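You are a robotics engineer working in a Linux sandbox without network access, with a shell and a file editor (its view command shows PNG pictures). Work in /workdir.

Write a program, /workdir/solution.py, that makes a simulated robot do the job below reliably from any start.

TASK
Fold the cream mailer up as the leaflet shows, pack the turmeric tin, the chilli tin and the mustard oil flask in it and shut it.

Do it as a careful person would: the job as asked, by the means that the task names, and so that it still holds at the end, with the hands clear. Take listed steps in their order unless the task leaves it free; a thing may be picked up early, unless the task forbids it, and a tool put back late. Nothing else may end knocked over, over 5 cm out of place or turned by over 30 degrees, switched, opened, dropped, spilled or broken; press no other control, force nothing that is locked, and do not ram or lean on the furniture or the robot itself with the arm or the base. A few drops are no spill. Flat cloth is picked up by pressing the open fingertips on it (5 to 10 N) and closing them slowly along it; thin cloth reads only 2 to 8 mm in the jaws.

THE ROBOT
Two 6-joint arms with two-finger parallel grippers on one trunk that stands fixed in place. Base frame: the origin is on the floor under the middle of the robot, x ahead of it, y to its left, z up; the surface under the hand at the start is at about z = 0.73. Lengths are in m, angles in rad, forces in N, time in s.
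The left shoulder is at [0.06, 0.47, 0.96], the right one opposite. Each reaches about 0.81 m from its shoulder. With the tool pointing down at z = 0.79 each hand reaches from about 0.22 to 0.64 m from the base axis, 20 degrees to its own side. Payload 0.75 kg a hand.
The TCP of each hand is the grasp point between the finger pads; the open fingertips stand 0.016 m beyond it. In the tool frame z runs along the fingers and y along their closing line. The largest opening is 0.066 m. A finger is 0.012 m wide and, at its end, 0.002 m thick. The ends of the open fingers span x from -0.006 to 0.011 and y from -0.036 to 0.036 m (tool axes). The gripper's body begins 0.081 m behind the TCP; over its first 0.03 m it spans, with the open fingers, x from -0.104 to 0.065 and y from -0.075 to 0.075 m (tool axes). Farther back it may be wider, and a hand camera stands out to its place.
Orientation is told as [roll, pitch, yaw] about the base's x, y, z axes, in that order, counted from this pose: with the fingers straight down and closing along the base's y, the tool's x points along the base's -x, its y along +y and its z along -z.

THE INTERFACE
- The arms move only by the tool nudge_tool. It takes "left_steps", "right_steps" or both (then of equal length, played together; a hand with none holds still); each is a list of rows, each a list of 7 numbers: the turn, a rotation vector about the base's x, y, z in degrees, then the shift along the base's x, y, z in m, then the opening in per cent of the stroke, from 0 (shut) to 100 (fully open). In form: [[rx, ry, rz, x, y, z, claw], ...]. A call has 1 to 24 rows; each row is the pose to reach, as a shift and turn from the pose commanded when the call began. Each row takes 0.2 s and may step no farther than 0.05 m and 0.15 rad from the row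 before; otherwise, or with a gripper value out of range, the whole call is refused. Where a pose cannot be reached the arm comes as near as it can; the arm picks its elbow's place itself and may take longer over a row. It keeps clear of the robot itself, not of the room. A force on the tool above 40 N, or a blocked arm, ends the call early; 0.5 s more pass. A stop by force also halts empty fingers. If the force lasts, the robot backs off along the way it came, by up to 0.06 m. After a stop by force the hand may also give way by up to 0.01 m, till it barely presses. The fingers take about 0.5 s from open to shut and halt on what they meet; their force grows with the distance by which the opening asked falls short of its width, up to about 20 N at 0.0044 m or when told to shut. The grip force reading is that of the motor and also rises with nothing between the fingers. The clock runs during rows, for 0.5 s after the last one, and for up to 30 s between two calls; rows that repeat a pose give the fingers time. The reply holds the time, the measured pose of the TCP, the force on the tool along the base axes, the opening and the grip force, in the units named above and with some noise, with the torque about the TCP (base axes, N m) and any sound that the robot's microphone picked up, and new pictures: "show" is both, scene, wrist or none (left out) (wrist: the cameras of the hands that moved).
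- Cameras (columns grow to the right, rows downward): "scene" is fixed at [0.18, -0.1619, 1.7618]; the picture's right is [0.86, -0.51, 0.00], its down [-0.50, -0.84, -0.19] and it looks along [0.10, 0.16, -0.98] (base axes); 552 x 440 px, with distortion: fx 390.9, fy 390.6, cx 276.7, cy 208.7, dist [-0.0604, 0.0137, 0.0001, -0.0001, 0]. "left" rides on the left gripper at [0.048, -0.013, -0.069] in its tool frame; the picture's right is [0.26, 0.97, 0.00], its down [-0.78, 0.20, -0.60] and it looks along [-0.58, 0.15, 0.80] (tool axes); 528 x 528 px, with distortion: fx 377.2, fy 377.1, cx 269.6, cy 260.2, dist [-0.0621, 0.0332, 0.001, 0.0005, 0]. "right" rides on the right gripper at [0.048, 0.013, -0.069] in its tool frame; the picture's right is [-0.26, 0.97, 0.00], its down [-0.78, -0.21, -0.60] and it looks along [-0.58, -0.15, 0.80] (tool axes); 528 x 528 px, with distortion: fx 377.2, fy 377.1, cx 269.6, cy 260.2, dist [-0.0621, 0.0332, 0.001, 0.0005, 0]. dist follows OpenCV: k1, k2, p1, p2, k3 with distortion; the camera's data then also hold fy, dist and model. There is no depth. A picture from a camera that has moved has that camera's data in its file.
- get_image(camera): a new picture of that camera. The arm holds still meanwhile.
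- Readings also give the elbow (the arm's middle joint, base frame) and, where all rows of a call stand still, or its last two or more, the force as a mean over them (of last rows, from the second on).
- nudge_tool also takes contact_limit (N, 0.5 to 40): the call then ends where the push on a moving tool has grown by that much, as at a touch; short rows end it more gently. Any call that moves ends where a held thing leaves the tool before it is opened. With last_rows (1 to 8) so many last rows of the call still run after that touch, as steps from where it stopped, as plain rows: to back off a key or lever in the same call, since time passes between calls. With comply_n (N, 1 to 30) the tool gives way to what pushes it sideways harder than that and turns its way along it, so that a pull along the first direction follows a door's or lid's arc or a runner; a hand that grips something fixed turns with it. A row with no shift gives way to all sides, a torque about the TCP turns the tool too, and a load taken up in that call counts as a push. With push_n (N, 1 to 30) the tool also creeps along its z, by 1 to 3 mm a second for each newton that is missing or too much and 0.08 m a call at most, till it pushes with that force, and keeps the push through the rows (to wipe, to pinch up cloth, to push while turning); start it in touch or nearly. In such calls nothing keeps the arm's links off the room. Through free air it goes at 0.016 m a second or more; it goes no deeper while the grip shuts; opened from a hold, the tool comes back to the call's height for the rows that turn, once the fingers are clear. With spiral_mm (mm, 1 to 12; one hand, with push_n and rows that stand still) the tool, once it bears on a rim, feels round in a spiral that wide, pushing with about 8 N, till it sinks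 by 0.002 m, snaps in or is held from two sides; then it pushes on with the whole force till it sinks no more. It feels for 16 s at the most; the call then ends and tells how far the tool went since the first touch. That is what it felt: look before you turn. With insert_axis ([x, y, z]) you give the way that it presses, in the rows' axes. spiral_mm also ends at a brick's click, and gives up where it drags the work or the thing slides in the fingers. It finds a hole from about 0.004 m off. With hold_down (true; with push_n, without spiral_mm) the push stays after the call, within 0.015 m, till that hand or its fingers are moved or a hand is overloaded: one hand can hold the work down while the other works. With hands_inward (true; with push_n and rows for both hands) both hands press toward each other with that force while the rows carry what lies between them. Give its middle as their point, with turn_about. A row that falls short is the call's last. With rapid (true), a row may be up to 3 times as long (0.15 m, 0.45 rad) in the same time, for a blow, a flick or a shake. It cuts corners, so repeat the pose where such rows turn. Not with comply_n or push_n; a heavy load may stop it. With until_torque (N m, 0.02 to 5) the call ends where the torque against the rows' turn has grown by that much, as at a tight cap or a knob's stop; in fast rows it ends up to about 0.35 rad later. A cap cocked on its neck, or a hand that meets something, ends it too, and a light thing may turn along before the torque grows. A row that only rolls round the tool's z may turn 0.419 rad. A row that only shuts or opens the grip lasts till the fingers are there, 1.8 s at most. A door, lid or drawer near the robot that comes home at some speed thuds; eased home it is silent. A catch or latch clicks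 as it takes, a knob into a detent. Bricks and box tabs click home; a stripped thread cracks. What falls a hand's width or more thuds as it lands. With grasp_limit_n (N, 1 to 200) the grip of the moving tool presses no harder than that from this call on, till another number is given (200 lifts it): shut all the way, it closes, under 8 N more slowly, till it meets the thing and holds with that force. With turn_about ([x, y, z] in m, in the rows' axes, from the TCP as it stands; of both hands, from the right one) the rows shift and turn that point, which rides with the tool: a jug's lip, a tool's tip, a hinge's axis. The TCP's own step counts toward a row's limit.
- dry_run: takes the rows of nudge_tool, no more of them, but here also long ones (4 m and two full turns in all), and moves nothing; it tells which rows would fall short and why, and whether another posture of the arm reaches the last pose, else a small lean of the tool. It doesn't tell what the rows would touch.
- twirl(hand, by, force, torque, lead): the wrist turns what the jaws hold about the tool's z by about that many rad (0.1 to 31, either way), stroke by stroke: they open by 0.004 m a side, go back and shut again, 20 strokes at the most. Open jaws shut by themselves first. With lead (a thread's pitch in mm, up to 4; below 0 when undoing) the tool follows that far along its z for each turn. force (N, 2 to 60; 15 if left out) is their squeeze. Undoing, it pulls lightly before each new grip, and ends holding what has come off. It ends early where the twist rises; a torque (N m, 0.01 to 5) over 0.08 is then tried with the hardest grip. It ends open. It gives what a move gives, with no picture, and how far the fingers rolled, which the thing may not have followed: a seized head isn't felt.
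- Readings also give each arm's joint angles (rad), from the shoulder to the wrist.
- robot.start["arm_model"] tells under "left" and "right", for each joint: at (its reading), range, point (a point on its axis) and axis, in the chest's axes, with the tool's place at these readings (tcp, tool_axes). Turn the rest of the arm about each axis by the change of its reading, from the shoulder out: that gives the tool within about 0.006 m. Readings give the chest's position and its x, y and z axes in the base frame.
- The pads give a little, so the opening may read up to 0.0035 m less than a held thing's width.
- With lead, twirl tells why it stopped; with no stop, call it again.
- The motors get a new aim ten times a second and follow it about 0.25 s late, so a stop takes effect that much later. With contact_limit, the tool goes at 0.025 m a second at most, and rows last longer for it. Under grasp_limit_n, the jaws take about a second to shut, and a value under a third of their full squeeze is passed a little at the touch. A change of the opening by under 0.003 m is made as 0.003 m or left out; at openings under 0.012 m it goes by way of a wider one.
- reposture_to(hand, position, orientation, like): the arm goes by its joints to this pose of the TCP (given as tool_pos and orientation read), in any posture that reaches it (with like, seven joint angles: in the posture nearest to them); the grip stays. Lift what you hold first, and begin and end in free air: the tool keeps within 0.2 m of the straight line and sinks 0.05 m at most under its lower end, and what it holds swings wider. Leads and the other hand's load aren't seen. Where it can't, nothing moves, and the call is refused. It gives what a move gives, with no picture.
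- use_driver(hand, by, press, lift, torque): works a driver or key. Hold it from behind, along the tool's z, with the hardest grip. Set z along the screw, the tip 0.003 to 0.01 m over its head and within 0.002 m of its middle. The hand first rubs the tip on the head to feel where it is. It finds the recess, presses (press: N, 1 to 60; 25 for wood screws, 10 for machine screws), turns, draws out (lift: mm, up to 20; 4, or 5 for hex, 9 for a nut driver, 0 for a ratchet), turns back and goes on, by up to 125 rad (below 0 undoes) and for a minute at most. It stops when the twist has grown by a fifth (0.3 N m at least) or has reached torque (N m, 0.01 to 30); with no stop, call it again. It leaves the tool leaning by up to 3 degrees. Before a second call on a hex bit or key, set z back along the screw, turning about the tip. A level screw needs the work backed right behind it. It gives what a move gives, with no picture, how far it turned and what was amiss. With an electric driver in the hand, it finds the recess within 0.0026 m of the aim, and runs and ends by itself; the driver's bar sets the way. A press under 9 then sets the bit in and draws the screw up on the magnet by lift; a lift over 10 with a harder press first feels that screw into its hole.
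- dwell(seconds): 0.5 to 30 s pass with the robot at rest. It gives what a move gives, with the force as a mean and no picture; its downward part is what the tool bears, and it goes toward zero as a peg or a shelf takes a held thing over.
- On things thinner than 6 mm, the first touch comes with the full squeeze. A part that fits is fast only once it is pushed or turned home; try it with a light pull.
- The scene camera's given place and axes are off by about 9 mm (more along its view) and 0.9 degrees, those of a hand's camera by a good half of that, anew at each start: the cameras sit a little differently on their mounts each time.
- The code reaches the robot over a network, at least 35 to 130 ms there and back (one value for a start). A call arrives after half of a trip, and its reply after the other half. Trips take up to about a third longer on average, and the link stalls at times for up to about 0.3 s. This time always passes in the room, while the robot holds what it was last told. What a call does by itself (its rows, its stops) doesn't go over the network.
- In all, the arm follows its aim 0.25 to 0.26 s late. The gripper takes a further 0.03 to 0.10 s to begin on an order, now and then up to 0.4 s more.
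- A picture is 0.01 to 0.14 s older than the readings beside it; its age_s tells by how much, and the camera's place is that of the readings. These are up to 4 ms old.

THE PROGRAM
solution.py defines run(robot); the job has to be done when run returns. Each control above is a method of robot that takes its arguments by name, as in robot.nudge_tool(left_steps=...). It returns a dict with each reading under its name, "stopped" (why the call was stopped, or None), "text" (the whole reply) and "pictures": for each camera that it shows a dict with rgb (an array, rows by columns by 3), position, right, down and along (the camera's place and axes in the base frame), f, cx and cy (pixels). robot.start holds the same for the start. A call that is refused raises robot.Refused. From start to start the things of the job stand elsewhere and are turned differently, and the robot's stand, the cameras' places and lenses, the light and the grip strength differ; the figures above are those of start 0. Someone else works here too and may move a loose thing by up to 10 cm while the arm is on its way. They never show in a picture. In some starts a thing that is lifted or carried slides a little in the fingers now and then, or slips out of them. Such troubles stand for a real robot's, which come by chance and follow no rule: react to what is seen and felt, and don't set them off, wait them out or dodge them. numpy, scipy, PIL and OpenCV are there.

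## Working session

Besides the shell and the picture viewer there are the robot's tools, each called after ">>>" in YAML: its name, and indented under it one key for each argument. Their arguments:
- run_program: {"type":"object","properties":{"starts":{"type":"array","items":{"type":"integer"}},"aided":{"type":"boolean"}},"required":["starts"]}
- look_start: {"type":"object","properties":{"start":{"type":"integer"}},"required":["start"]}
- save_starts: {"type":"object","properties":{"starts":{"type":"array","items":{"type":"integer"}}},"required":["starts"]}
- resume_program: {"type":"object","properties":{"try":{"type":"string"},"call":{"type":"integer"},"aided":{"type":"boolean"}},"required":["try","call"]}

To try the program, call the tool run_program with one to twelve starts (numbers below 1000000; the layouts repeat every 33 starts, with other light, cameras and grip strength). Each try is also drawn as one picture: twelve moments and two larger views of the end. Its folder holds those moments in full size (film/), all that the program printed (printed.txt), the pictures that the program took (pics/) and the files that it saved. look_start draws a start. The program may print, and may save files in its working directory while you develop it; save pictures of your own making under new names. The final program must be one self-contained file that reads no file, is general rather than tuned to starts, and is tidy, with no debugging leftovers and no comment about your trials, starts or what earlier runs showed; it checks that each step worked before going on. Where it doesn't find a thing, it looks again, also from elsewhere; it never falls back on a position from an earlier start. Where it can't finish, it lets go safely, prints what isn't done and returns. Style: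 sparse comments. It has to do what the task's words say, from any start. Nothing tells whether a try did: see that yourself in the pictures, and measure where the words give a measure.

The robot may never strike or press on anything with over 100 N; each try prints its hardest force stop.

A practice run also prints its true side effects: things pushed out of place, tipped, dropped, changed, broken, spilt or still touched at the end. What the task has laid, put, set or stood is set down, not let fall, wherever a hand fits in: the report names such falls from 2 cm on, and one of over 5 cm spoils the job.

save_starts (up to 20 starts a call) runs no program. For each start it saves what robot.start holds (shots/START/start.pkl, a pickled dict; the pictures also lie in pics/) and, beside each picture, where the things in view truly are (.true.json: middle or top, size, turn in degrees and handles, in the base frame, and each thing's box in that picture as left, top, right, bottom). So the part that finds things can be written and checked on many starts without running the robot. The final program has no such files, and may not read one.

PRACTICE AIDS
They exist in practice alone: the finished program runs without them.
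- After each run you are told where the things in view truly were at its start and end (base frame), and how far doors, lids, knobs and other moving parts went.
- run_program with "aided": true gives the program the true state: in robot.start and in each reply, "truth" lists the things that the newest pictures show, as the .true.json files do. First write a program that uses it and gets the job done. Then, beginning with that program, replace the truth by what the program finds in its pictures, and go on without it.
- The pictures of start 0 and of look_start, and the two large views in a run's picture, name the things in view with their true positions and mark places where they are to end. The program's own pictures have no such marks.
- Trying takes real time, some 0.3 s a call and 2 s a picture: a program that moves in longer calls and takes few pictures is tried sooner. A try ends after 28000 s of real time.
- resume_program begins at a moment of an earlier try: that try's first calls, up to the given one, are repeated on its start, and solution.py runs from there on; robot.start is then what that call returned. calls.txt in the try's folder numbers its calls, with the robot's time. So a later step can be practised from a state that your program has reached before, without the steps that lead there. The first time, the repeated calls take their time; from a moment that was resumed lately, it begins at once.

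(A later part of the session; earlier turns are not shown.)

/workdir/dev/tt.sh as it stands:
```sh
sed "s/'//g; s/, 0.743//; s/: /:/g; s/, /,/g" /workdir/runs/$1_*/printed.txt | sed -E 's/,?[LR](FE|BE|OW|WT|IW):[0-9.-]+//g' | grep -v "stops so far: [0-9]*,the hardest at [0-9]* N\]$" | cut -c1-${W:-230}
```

>>> resume_program:
  try: "067_start128"
  call: 303
  aided: true

```text
start 128: the program ran to its end; ended at 743 s after 112 calls; force stops 0; side effects: none; picture: runs/068_start128/film.png
truly, at the start (base frame, m): cream mailer middle [0.298, -0.07, 0.743], turned -90.0 degrees; turmeric tin middle [0.281, 0.173, 0.755], turned 113.0 degrees; cream mailer inside top [0.302, -0.07, 0.744], turned -90.0 degrees; chilli tin middle [0.421, 0.242, 0.755], turned 43.0 degrees; mustard oil flask middle [0.417, -0.298, 0.752], turned -99.0 degrees; cream mailer left inner wall middle [0.298, 0.103, 0.743], turned to -0.0 degrees (shut 90.0, open 0.0); cream mailer back wall middle [0.375, -0.07, 0.743], turned to -0.0 degrees (shut 90.0, open 0.0); cream mailer left wall top middle [0.298, 0.075, 0.743], turned to -0.0 degrees (shut 90.0, open 0.0); cream mailer right outer wall middle [0.298, -0.187, 0.743], turned to 0.0 degrees (shut 90.0, open 0.0); blue styling board middle [0.363, -0.07, 0.736], turned -90.0 degrees; cream mailer right back ear middle [0.373, -0.18, 0.743], turned to 0.0 degrees (shut 90.0, open 0.0); cream mailer left back ear middle [0.373, 0.04, 0.743], turned to 0.0 degrees (shut 90.0, open 0.0); cream mailer right wall top middle [0.298, -0.215, 0.743], turned to -0.0 degrees (shut 90.0, open 0.0); cream mailer front wall middle [0.221, -0.07, 0.743], turned to 0.0 degrees (shut 90.0, open 0.0); cream mailer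 left outer wall middle [0.298, 0.047, 0.743], turned to 0.0 degrees (shut 90.0, open 0.0); cream mailer right front ear middle [0.223, -0.18, 0.743], turned to -0.0 degrees (shut 90.0, open 0.0)
truly, at the end (base frame, m): cream mailer right wall top middle [0.351, -0.107, 0.795], turned to 96.2 degrees (shut 90.0, open 0.0); cream mailer left wall top middle [0.338, 0.07, 0.795], turned to 96.7 degrees (shut 90.0, open 0.0); cream mailer right outer wall middle [0.351, -0.109, 0.769], turned to 89.5 degrees (shut 90.0, open 0.0); cream mailer right lid wing middle [0.349, -0.1, 0.774], turned to 92.8 degrees (shut 90.0, open 0.0); cream mailer left outer wall middle [0.338, 0.072, 0.769], turned to 89.5 degrees (shut 90.0, open 0.0); cream mailer left lid wing middle [0.337, 0.062, 0.774], turned to 93.7 degrees (shut 90.0, open 0.0); cream mailer right inner wall middle [0.35, -0.104, 0.769], turned to 82.9 degrees (shut 90.0, open 0.0); cream mailer left inner wall middle [0.338, 0.067, 0.769], turned to 82.4 degrees (shut 90.0, open 0.0); cream mailer lid middle [0.344, -0.019, 0.793], turned to 90.9 degrees (shut 90.0, open 0.0); blue styling board middle [0.363, -0.07, 0.736], turned -90.0 degrees; cream mailer front wall middle [0.293, -0.022, 0.769], turned to 89.0 degrees (shut 90.0, open 0.0); cream mailer tuck flap middle [0.295, -0.022, 0.768], turned to 88.6 degrees (shut 90.0, open 0.0); cream mailer back wall middle [0.394, -0.015, 0.769], turned to 91.5 degrees (shut 90.0, open 0.0); red towel middle [0.521, 0.428, 0.755], its own corners [[0.614, 0.356, 0.731], [0.507, 0.448, 0.731], [0.471, 0.362, 0.731], [0.602, 0.472, 0.731]], 21% lying open; mailer leaflet middle [0.685, -0.115, 0.863], turned -91.0 degrees
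truly, parts that move: cream mailer left inner wall turns from 90 (shut) to 0 (open) degrees: -0 at the start, -0 to 106.2 on the way, 82.4 at the end; cream mailer back wall turns from 90 (shut) to 0 (open) degrees: -0 at the start, -0.1 to 143.3 on the way, 91.5 at the end; cream mailer left wall top turns from 90 (shut) to 0 (open) degrees: -0 at the start, -1.4 to 102.7 on the way, 96.7 at the end; cream mailer right outer wall turns from 90 (shut) to 0 (open) degrees: 0 at the start, -0.1 to 91 on the way, 89.5 at the end; cream mailer right back ear turns from 90 (shut) to 0 (open) degrees: 0 at the start, -0.9 to 168.4 on the way, 89.4 at the end; cream mailer left back ear turns from 90 (shut) to 0 (open) degrees: 0 at the start, -6.4 to 166.4 on the way, 89.4 at the end; cream mailer right wall top turns from 90 (shut) to 0 (open) degrees: -0 at the start, -0 to 97.7 on the way, 96.2 at the end; cream mailer front wall turns from 90 (shut) to 0 (open) degrees: 0 at the start, 0 to 148 on the way, 89 at the end
-88.0 0 {'BW': 89.3, 'FW': 89.9, 'LFE': 89.4, 'LIW': 82.4, 'LWT': 96.8, 'L': 56.3, 'RIW': 82.9, 'RLW': 106.1, 'ROW': 89.5, 'RWT': 97.0, 'TF': 114.6}
  NOTE 373 nudge_tool ['stopped in row 5 (left hand): the held thing left the tool; the commanded pose is now the measured one']
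fine t722 L [-14,-26,85] g27 F[0,-2,2] R [-23,118,123] g38 F[3,2,-4]  [377] box [0.344, -0.019, 0.743] -86.0 0 {'BW': 90.9, 'FW': 89.9, 'LFE': 89.4, 'LIW': 82.4, 'LWT': 96.8, 'L': 68.0, 'RIW': 82.9, 'RLW': 92.8, 'ROW': 89.5, 'RWT': 96.8, 'TF': 107.0}
fine t723 L [-17,-25,74] g26 F[0,-2,2] R [-23,118,123] g38 F[3,2,-2]  [381] box [0.345, -0.019, 0.743] -86.0 0 {'BW': 91.4, 'FW': 89.9, 'LIW': 82.4, 'LWT': 96.8, 'L': 75.6, 'RIW': 82.9, 'RLW': 92.8, 'ROW': 89.5, 'RWT': 96.8, 'TF': 100.9}
fine t725 L [-18,-24,69] g26 F[0,1,-2] R [-24,118,123] g38 F[3,2,-2]  [385] box [0.345, -0.019, 0.743] -86.0 0 {'BW': 91.4, 'FW': 89.9, 'LIW': 82.4, 'LWT': 96.8, 'L': 79.6, 'RIW': 82.9, 'RLW': 92.8, 'ROW': 89.5, 'RWT': 96.7, 'TF': 98.5}
fine t728 L [-17,-23,64] g66 F[-2,6,2] R [-23,118,123] g38 F[2,1,-2]  [389] box [0.344, -0.019, 0.743] -86.0 0 {'BW': 91.5, 'FW': 89.5, 'LWT': 96.7, 'L': 83.2, 'RFE': 89.4, 'RIW': 82.9, 'RLW': 92.8, 'ROW': 89.5, 'RWT': 96.2, 'TF': 95.8}
fine t730 L [-18,-24,53] g66 F[1,1,6] R [-24,118,123] g38 F[2,1,-2]  [393] box [0.344, -0.019, 0.743] -86.0 0 {'BW': 91.4, 'FW': 89.0, 'LIW': 82.4, 'LWT': 96.7, 'L': 91.0, 'RFE': 89.4, 'RIW': 82.9, 'RLW': 92.8, 'ROW': 89.5, 'RWT': 96.2, 'TF': 88.6}
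fine t731 L [-18,-23,53] g66 F[2,-3,14] R [-24,119,123] g38 F[2,1,-2]  [397] box {'BW': 91.5, 'FW': 89.0, 'LIW': 82.4, 'LWT': 96.7, 'L': 90.9, 'RFE': 89.4, 'RIW': 82.9, 'RLW': 92.8, 'ROW': 89.5, 'RWT': 96.2, 'TF': 88.6}
fine t732 L [-19,-23,53] g66 F[0,0,1] R [-24,119,124] g38 F[2,0,-2]  [401] box {'BW': 91.5, 'FW': 89.0, 'LIW': 82.4, 'LWT': 96.7, 'L': 90.9, 'RFE': 89.4, 'RIW': 82.9, 'RLW': 92.8, 'ROW': 89.5, 'RWT': 96.2, 'TF': 88.6}
fine t734 L [-20,-22,139] g66 F[0,0,-2] R [-24,118,124] g38 F[2,1,-3]  [405] box {'BW': 91.5, 'FW': 89.0, 'LWT': 96.7, 'L': 90.9, 'RFE': 89.4, 'RIW': 82.9, 'RLW': 92.8, 'ROW': 89.5, 'RWT': 96.2, 'TF': 88.6}
fine t741 L [6,172,195] g66 F[3,-1,-2] R [-5,172,196] g66 F[3,1,-2]  [410] box {'BW': 91.5, 'FW': 89.0, 'LIW': 82.4, 'LLW': 93.7, 'LOW': 89.5, 'LWT': 96.7, 'L': 90.9, 'RFE': 89.4, 'RIW': 82.9, 'RLW': 92.8, 'ROW': 89.5, 'RWT': 96.2, 'TF': 88.6}
SEEN[415] t742 350,-15,4.5 L92/91 TF81/89 LLW92/94 LWT90/97 LIW90/82 RLW91/93 RWT90/96 RIW90/83 t:-1,55 c:-11,-51 m:3,-5
```

```bash
cd /workdir; sh dev/tt.sh 068
```

```text
fine t694 L [58,-26,139] g64 F[1,-1,1] R [-24,119,123] g38 F[-2,-2,1]  [308] box [0.333,-0.017] -89.0 0 {BW:89.2,FW:89.9,LLW:93.8,L:-1.3,RLW:92.8,TF:79.5}
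fine t696 L [58,-26,138] g64 F[1,0,2] R [-23,87,64] g38 F[-3,-2,2]  [312] box [0.333,-0.017] -89.0 0 {BW:89.2,FW:89.9,LLW:93.8,L:-1.3,RLW:92.8,TF:79.5}
fine t697 L [58,-26,138] g64 F[0,-2,1] R [-21,85,60] g38 F[-3,-2,7]  [316] box [0.333,-0.017] -89.0 0 {BW:89.2,FW:89.9,LLW:93.8,L:-1.3,RLW:92.8,TF:79.5}
fine t699 L [58,-26,137] g64 F[0,0,2] R [-24,85,59] g38 F[1,3,20]  [320] box [0.333,-0.017] -89.0 0 {BW:89.3,FW:89.9,LLW:93.8,L:-1.3,RLW:92.8,TF:79.5}
fine t700 L [53,-26,136] g64 F[3,-5,-1] R [-25,86,56] g38 F[1,3,22]  [324] box [0.331,-0.02] -88.0 0 {BW:89.3,FW:89.9,LLW:93.8,RLW:92.7,TF:79.5}
fine t701 L [38,-25,135] g64 F[5,-7,0] R [-25,86,57] g38 F[1,3,24]  [328] box [0.331,-0.02] -88.0 0 {BW:90.8,FW:89.9,L:7.2,RLW:92.7,TF:79.5}
fine t703 L [25,-25,133] g64 F[2,-3,-2] R [-25,86,57] g38 F[3,2,24]  [332] box [0.331,-0.021] -88.0 0 {BW:91.5,FW:89.9,L:15.5,RLW:92.7,TF:79.5}
fine t704 L [10,-25,127] g64 F[5,-7,0] R [-25,86,57] g38 F[1,4,24]  [336] box [0.331,-0.021] -87.0 0 {BW:91.5,FW:89.9,L:26.4,RLW:92.7,TF:79.5}
fine t706 L [-2,-25,120] g64 F[5,-6,0] R [-26,86,56] g38 F[2,1,24]  [340] box [0.331,-0.021] -88.0 0 {BW:91.5,FW:89.9,L:36.4,RLW:101.3,TF:79.5}
fine t707 L [-11,-25,110] g64 F[4,-6,0] R [-26,86,56] g38 F[2,3,24]  [344] box [0.331,-0.021] -88.0 0 {BW:91.5,FW:89.9,L:46.2,RLW:103.8,TF:79.5}
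fine t708 L [-5,-26,100] g64 F[-2,4,3] R [-25,86,56] g38 F[2,3,23]  [348] box [0.331,-0.021] -88.0 0 {BW:91.5,FW:89.9,L:49.4,RLW:105.0,TF:79.3}
fine t710 L [-3,-26,99] g45 F[1,-1,4] R [-26,86,57] g38 F[3,3,24]  [352] box [0.331,-0.021] -88.0 0 {BW:91.5,FW:89.9,L:49.0,RLW:104.9,TF:90.9}
fine t712 L [-6,-26,97] g36 F[2,-6,0] R [-25,86,57] g38 F[2,2,24]  [356] box [0.331,-0.021] -88.0 0 {BW:91.5,FW:89.9,L:51.3,RLW:105.9,TF:110.5}
fine t715 L [-11,-28,99] g27 F[-4,0,2] R [-25,86,57] g38 F[1,2,25]  [360] box [0.331,-0.021] -88.0 0 {BW:86.1,FW:89.9,L:59.4,RLW:106.1,TF:114.6}
fine t716 L [-11,-28,99] g27 F[-1,-2,2] R [-25,88,57] g38 F[2,2,-2]  [364] box [0.332,-0.023] -88.0 0 {BW:87.3,FW:89.9,L:58.2,RLW:106.1,TF:114.6}
fine t717 L [-10,-27,99] g27 F[-1,-2,1] R [-23,97,67] g38 F[2,4,-3]  [368] box [0.335,-0.022] -88.0 0 {BW:89.3,FW:89.9,L:56.4,RLW:106.1,TF:114.6}
fine t719 L [-10,-27,99] g27 F[-1,-2,1] R [-22,117,121] g38 F[2,4,-3]  [372] box [0.336,-0.022] -88.0 0 {BW:89.3,FW:89.9,L:56.3,RLW:106.1,TF:114.6}
  NOTE 373 nudge_tool [stopped in row 5 (left hand):the held thing left the tool; the commanded pose is now the measured one]
fine t722 L [-14,-26,85] g27 F[0,-2,2] R [-23,118,123] g38 F[3,2,-4]  [377] box [0.344,-0.019] -86.0 0 {BW:90.9,FW:89.9,L:68.0,RLW:92.8,TF:107.0}
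fine t723 L [-17,-25,74] g26 F[0,-2,2] R [-23,118,123] g38 F[3,2,-2]  [381] box [0.345,-0.019] -86.0 0 {BW:91.4,FW:89.9,L:75.6,RLW:92.8,TF:100.9}
fine t725 L [-18,-24,69] g26 F[0,1,-2] R [-24,118,123] g38 F[3,2,-2]  [385] box [0.345,-0.019] -86.0 0 {BW:91.4,FW:89.9,L:79.6,RLW:92.8,TF:98.5}
fine t728 L [-17,-23,64] g66 F[-2,6,2] R [-23,118,123] g38 F[2,1,-2]  [389] box [0.344,-0.019] -86.0 0 {BW:91.5,FW:89.5,L:83.2,RLW:92.8,TF:95.8}
fine t730 L [-18,-24,53] g66 F[1,1,6] R [-24,118,123] g38 F[2,1,-2]  [393] box [0.344,-0.019] -86.0 0 {BW:91.4,FW:89.0,L:91.0,RLW:92.8,TF:88.6}
fine t731 L [-18,-23,53] g66 F[2,-3,14] R [-24,119,123] g38 F[2,1,-2]  [397] box {BW:91.5,FW:89.0,L:90.9,RLW:92.8,TF:88.6}
fine t732 L [-19,-23,53] g66 F[0,0,1] R [-24,119,124] g38 F[2,0,-2]  [401] box {BW:91.5,FW:89.0,L:90.9,RLW:92.8,TF:88.6}
fine t734 L [-20,-22,139] g66 F[0,0,-2] R [-24,118,124] g38 F[2,1,-3]  [405] box {BW:91.5,FW:89.0,L:90.9,RLW:92.8,TF:88.6}
fine t741 L [6,172,195] g66 F[3,-1,-2] R [-5,172,196] g66 F[3,1,-2]  [410] box {BW:91.5,FW:89.0,LLW:93.7,L:90.9,RLW:92.8,TF:88.6}
SEEN[415] t742 350,-15,4.5 L92/91 TF81/89 LLW92/94 LWT90/97 LIW90/82 RLW91/93 RWT90/96 RIW90/83 t:-1,55 c:-11,-51 m:3,-5
```

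```bash
cd /workdir; ls dev; wc -l dev/[a-h]_*.py; cat dev/g_lid.py
```

```text
a_core.py
b_cal.py
base0.py
c_box.py
d_see.py
e10.py
e11.py
e12.py
e13.py
e14.py
e15.py
e2.py
e3.py
e4.py
e5.py
e6.py
e7.py
e8.py
e9.py
e_items.py
f_steps.py
fit1.py
fit2.py
fit3.py
fit4.py
full.py
g_lid.py
geo.py
h_main.py
it.py
kin0.py
layouts.pkl
lib.py
mk.sh
mock.py
mont.py
old_shut.py
reg.py
sets.py
sm.sh
stiff.py
tr.sh
tt.sh
vis0.py
vt.py
z_dev.py
  555 dev/a_core.py
   82 dev/b_cal.py
   75 dev/c_box.py
  256 dev/d_see.py
   67 dev/e_items.py
  244 dev/f_steps.py
  243 dev/g_lid.py
  177 dev/h_main.py
 1699 total


# ---------------------------------------------------------------- packing and shutting

LID = vec(52, 0, 53)
ACROSS = vec(0, 1, 0)
HOVER = 80


def hand_balls(hand, pose):
    """Balls (x, y, z, radius) that fill the hand; the first two are the fingertips."""
    balls = [(3.5, f * (pose.gap / 2 + y), z, r) for y, z, r in ((1, 12, 5), (4, -3, 10), (8, -22, 16), (12, -48, 23)) for f in (1, -1)]
    balls += [(0, y, -82, 27) for y in (-52, -20, 20, 52)] + [(46, -13 * SIDE[hand], -78, 22), (-85, 0, -112, 30), (-50, 0, -118, 22)]
    balls = np.array(balls + [(0, 0, z, 40) for z in (-125, -165, -205)])
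    return np.c_[pose.p + balls[:, :3] @ pose.R.T, balls[:, 3]]


def item_balls(item, spot):
    ends = (-15, 15) if item is FLASK else (0,)
    return np.array([(*(spot.centre + along * vec(cos(spot.yaw), sin(spot.yaw))), BOARD_Z + 10, 22) for along in ends])


class Room:
    """What a hand has to keep clear of: the mailer, the other items, the robot's stand and the leaflet."""

    def __init__(self, box, spots, back):
        shape = Shape(box)
        middles = (shape.corners.min(1) + shape.corners.max(1))[EDGE_PANEL] / 2
        card = np.r_[shape.points[::2], (shape.points + middles)[::3] / 2]
        self.balls = np.vstack([np.c_[card, np.ones(len(card))], *(item_balls(*found) for found in spots.items())])
        self.back = back

    def clearance(self, balls):
        x, z, r = balls[:, 0], balls[:, 2], balls[:, 3]
        apart = np.linalg.norm(balls[:, None, :3] - self.balls[:, :3], axis=2) - self.balls[:, 3]
        stand = np.hypot(np.maximum(x - 180, 0), np.maximum(z - 830, 0))
        leaflet = (self.back - x) * sin(61) + (z - BOARD_Z) * cos(61)
        return (np.minimum(apart.min(1), np.minimum(stand, leaflet)) - r).min()


Grasp = namedtuple('Grasp', 'azimuth tilt via lift')


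class Packer(Folder):
    def over(self, point, azimuth, tilt, gap, above=0):
        return at(vec(*point[:2], BOARD_Z + 10 + above), lean(azimuth, tilt, azimuth + 180), gap)

    def route(self, item, spot, grasp, gap, above):
        """Poses from over the item to beside the mailer, while the hand turns square to that."""
        side = SIDE[item.hand]
        points = np.array([spot.centre, *(self.box.point(x, y * side, 0)[:2] for x, y in (*grasp.via, (-15, 225)))])
        reached = np.cumsum(np.r_[0, np.linalg.norm(np.diff(points, axis=0), axis=1) + 1])
        count = 2 + int(max(reached[-1] / 30, abs(grasp.azimuth) / 15))
        return [self.over([np.interp(u * reached[-1], reached, p) for p in points.T], grasp.azimuth * (1 - u) + self.box.place[2] * u,
                          grasp.tilt * (1 - u) + np.clip(grasp.tilt, 12, 16) * u, gap, above) for u in np.linspace(0, 1, count)]

    def plan(self, item, spot, room):
        """The grasp and the route that leave most room, with little turn and lean of the hand."""
        hand, side, arm = item.hand, SIDE[item.hand], self.bot.arms[item.hand]

        def room_for(poses):
            if any(arm.solve(p.p + 6 * unit(p.p - shoulder(hand)), p.R) is None for p in poses):
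                return -1000
            return min(room.clearance(hand_balls(hand, p)) for p in poses)

        bearing = np.arctan2(*(spot.centre - shoulder(hand)[:2])[::-1]) / D
        turns = (side * (spot.yaw - bearing)) % 180 + vec(0, 180) if item is FLASK else np.arange(15, 200, 15)
        options = []
        for azimuth, tilt in itertools.product(bearing + side * turns, (12, 18, 24, 30, 4, -4, -12)):
            free = room_for([self.over(spot.centre, azimuth, tilt, STROKE, above) for above in (0, 30, HOVER)])
            options.append((min(free, 14) - abs(tilt - 12) / 3 - abs(azimuth) / 40, azimuth, tilt))
        x = self.box.local(hand, vec(*spot.centre, 0))[0]
        plans = []
        for merit, azimuth, tilt in sorted(options)[-5:]:
            for via, lift in itertools.product(((), ((x, 260),), ((x, 300), (0, 300))), (35, 70)):
                grasp = Grasp(azimuth, tilt, via, lift)
                free = min(room_for(self.route(item, spot, grasp, STROKE, HOVER)), room_for(self.route(item, spot, grasp, item.width, lift)))
                plans.append((merit + min(free, 20) - len(via) - lift / 20, grasp))
        merit, grasp = max(plans, key=lambda p: p[0])
        if merit < -20:
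            raise Trouble(f'there is no room to take the {item.name}')
        return grasp

    def slot(self, item, tilt, gap, above=0, push=0):
        low = 2 + 10 + item.width / 2 * abs(sin(item.roll))
        pose = self.pose(item.hand, (1.6 * (tilt - 12), item.slot, low + above), (tilt, 0, -180), gap, push=(0, 0, -push))
        return self.about(pose, (0, item.slot * SIDE[item.hand], low + above), vec(1, 0, 0), item.roll * SIDE[item.hand])

    def holds(self, item):
        return abs(self.bot.arms[item.hand].gap - item.width + 1.5) < 4

    def take(self, item, spot, room):
        """Go down on the item, looking at it on the way, and shut the fingers on it."""
        bot, hand = self.bot, item.hand
        grasp = self.plan(item, spot, room)
        self.go(**{hand: self.route(item, spot, grasp, STROKE, HOVER)[::-1]})
        for above in (HOVER, 35):
            bot.move(80, 1, **{hand: self.over(spot.centre, grasp.azimuth, grasp.tilt, STROKE, above)})
            seen = find_items(bot.look(hand), np.c_[spot.centre - 150, spot.centre + 150]).get(item)
            turned = 0 if seen is None else (seen.yaw - spot.yaw + 90) % 180 - 90
            if seen is None or np.linalg.norm(seen.centre - spot.centre) > 15 or abs(turned) > 12:
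                bot.move(120, **{hand: self.route(item, spot, grasp, STROKE, HOVER)})
                raise Trouble(f'the {item.name} is not where it was')
            spot, grasp = seen, grasp._replace(azimuth=grasp.azimuth + turned)
        bot.move(50, 1, **{hand: [self.over(spot.centre, grasp.azimuth, grasp.tilt, STROKE, above) for above in (30, 0)]})
        bot.move(50, 2, **{hand: self.over(spot.centre, grasp.azimuth, grasp.tilt, 0)})
        if not self.holds(item):
            bot.move(50, 1, **{hand: self.over(spot.centre, grasp.azimuth, grasp.tilt, STROKE)})
            bot.move(120, **{hand: self.route(item, spot, grasp, STROKE, HOVER)})
            raise Trouble(f'the {item.name} is not in the fingers')
        return spot, grasp

    def set_down(self, item, centre, azimuth, tilt, height):
        """Raise the held item to that height over the board, carry it to a place and set it down there."""
        bot, hand = self.bot, item.hand

        def there(gap, above=0):
            return self.over(centre, azimuth, tilt, gap, above)

        now = bot.aimed(hand)
        bot.move(70, holding=True, **{hand: Pose(now.p + UP * max(there(0, height).p[2] - now.p[2], 0), now.R, 0)})
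        bot.move(90, holding=True, **{hand: bot.swing(hand, there(0, height))})
        bot.move(50, 2, holding=True, **{hand: [there(0, 8), there(0)._replace(push=-3 * UP)]})
        bot.move(40, 2, **{hand: there(STROKE)})
        bot.move(100, **{hand: there(STROKE, HOVER)})

    def pack(self, item, spot, room):
        bot, hand = self.bot, item.hand
        spot, grasp = self.take(item, spot, room)
        tilt = np.clip(grasp.tilt, 12, 16)
        beside = self.pose(hand, (-15, 160, 76), (tilt, 0, -180))
        try:
            bot.move(90, holding=True, **{hand: self.route(item, spot, grasp, 0, grasp.lift) + [beside, self.slot(item, tilt, 0, 62)]})
            bot.move(50, 2, holding=True, **{hand: [self.slot(item, tilt, 0, 10), self.slot(item, tilt, 0, 0, 3)]})
        except Trouble:
            if self.holds(item):
                self.set_down(item, spot.centre, grasp.azimuth, grasp.tilt, 66)
            raise
        gap = item.width + 5
        bot.move(40, 2, **{hand: self.slot(item, tilt, gap)})
        bot.move(100, **{hand: [self.slot(item, tilt, gap, 90), self.pose(hand, (-25, 190, 150), (tilt, -10, -180), gap)]})

    def hold_side(self, hand, y, **others):
        """Press both open fingertips on the top of a side wall. Returns the way off it."""
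        def on_wall(above=0, out=0, push=0):
            return self.pose(hand, (-23, y + out, 55 + above), (0, -50, 90), 38, push=(0, 0, -push))

        self.go(**{hand: on_wall(70, 30)}, **others)
        for _ in range(3):
            self.bot.move(100, 1, **{hand: on_wall(10)})
            self.bot.move(60, 1, **{hand: [on_wall(), on_wall(push=15)]})
            if self.tip(hand)[2] > 46:
                return [on_wall(3), on_wall(14, 10), on_wall(70, 30)]
            self.bot.move(60, **{hand: on_wall(20)})
            y -= 4
        raise Trouble('the side wall is not under the fingers')

    def on_front(self, hand, gap, above=0, push=0):
        """Astride the front wall; the open hand stands forward, clear of the tuck flap."""
        return self.pose(hand, (-51.4 - max(gap / 2 - 6, 0), 10 + .3 * above, 24 + above), (0, -17, 90), gap, push=(0, 0, -push))

    def hold_front(self, hand, wide, push):
        self.go(**{hand: [self.on_front(hand, wide, above) for above in (110, 45, 0)]})
        self.bot.move(50, 1, **{hand: [self.on_front(hand, gap) for gap in (12, 0, 0)] + [self.on_front(hand, 0, push=push)]})
        if self.tip(hand)[2] > 38 or self.bot.arms[hand].gap > 9:
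            raise Trouble('the front wall is not between the fingers')

    def leave_front(self, hand, wide):
        self.bot.move(60, **{hand: [self.on_front(hand, gap) for gap in (0, 14, 14, wide)]})
        self.bot.move(150, **{hand: self.on_front(hand, wide, 110)})

    def move_tray(self, target):
        """Slide the mailer by its front wall."""
        hand, wide = self.front_hand(), STROKE if self.box.folds['tuck'] > 20 else 24
        self.hold_front(hand, wide, 0)
        self.box.place = target.copy()
        self.bot.move(50, 2, **{hand: self.on_front(hand, 0)})
        self.leave_front(hand, wide)

    def with_lid(self, pose):
        """A pose that is meant for the upright lid, carried along with the lid if that leans."""
        lid = self.box.folds['lid']
        return self.about(pose, LID, ACROSS, -lid) if lid > 6 else pose

    def fold_tuck(self, hand):
        """Pinch the tuck flap from the side and roll it over."""
        bot, other = self.bot, OTHER[hand]

        def grip(fold, gap, back=0):
            pose = self.pose(hand, LID + (0, 52 + back, 118 + .58 * back), (0, -60, 90), gap)
            return self.with_lid(self.about(pose, LID + 100 * UP, ACROSS, -fold))

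        rest = max(self.box.folds['tuck'], 0)
        off = self.hold_side(other, 78, **{hand: [grip(0, 40, 90), grip(rest, 40, 70)]})
        bot.move(100, **{hand: grip(rest, 40)})
        bot.move(40, 1, **{hand: grip(rest, 0)})
        bot.move(100, **{hand: [grip(a, 0) for a in np.linspace(rest, 138, 10)[1:]]})
        bot.wait(6)
        bot.move(120, **{hand: [grip(a, 0) for a in (115, 95, 80)] + [grip(80, 30)] * 2 + [grip(80, 30, 70)]})
        self.go(200, **{hand: [grip(40, 30, 90), grip(0, 30, 90)], other: off})

    def fold_wing(self, hand):
        bot, other = self.bot, OTHER[hand]

        def behind(x, y, gap, push=(0, 0), away=0):
            return self.with_lid(self.pose(hand, vec(x, y, 95) + away * vec(0, 55, 35), (0, -59, -90), gap, -1, (*push, 0)))

        arc = ((62, 113, 64), (33, 112, 64, (-2, -1)), (17, 99, 64, (-1.5, -2.5)), (17, 81, 64, (0, -3)), (23, 68, 64, (0, -2)),
               (33, 61, 58), (46, 61, 9))
        self.hold_front(other, STROKE, 10)
        self.go(200, **{hand: [behind(75, 113, 64, away=1), behind(75, 113, 64)]})
        bot.move(60, **{hand: [behind(*a) for a in arc]})
        bot.wait(2)
        bot.move(120, **{hand: [behind(x, y, 55 - x) for x, y in ((33, 61), (27, 69), (22, 86))]
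                         + [behind(22, 103, 40), behind(22, 103, 40, away=1)]})
        self.leave_front(other, STROKE)

    def on_lid(self, hand, fold, r, tilt=0, gap=STROKE, above=0, press=0):
        """The rear fingertip on the lid, r from its crease, with the push that bends the lid that far."""
        spring = 0 if above else np.clip((fold - self.box.folds['lid']) / 15, 0, 1.5)
        tip = LID + ry(-fold) @ vec(1 + above, -25, r)
        return self.pose(hand, tip, (tilt, -18, -90), gap, 1, ry(-fold) @ vec(-spring - press, 0, 0))

    def astride(self, hand, fold, tuck, down):
        """One fingertip on the lid and the other so far down the tuck flap, which they hold at its angle."""
        line = ry(-fold) @ (vec(1, 0, 71) - vec(0, 0, 100) - ry(-tuck) @ vec(1, 0, down))
        return self.on_lid(hand, fold, 71, np.arctan2(line[2], line[0]) / D, np.linalg.norm(line))

    def shut(self, hand):
        """Lower the lid, and keep the tuck flap bent in until its edge is well behind the front wall."""
        bot, other = self.bot, OTHER[hand]
        rest = np.clip(self.box.folds['tuck'], 55, 85)
        low = np.interp(rest, (60, 76), (56, 52))
        arc = [(a, 84) for a in np.linspace(np.clip(self.box.folds['lid'], 0, low - 4), low - 3, 6)]
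        start = self.on_lid(hand, *arc[0], above=7)
        off = self.hold_side(other, 87, **{hand: [start._replace(p=start.p + 96 * UP), start]})
        bot.move(50, 1, **{hand: [self.on_lid(hand, *a) for a in (*arc, (low, 71))]})
        bot.move(40, 1, **{hand: [self.astride(hand, low, tuck, 29) for tuck in np.linspace(rest + 4, 130, 3)]})
        bot.move(80, **{other: off})
        bot.move(40, 1, **{hand: [self.astride(hand, *a) for a in ((63, 130, 29), (71, 125, 25), (77, 118, 19))]})
        bot.move(60, **{hand: self.on_lid(hand, 81, 71)})
        bot.move(40, 3, **{hand: [self.on_lid(hand, 90, 71, press=press) for press in (1, 10)]})
        bot.move(80, **{hand: [self.on_lid(hand, 90, 71, above=above) for above in (1, 90)]})
```

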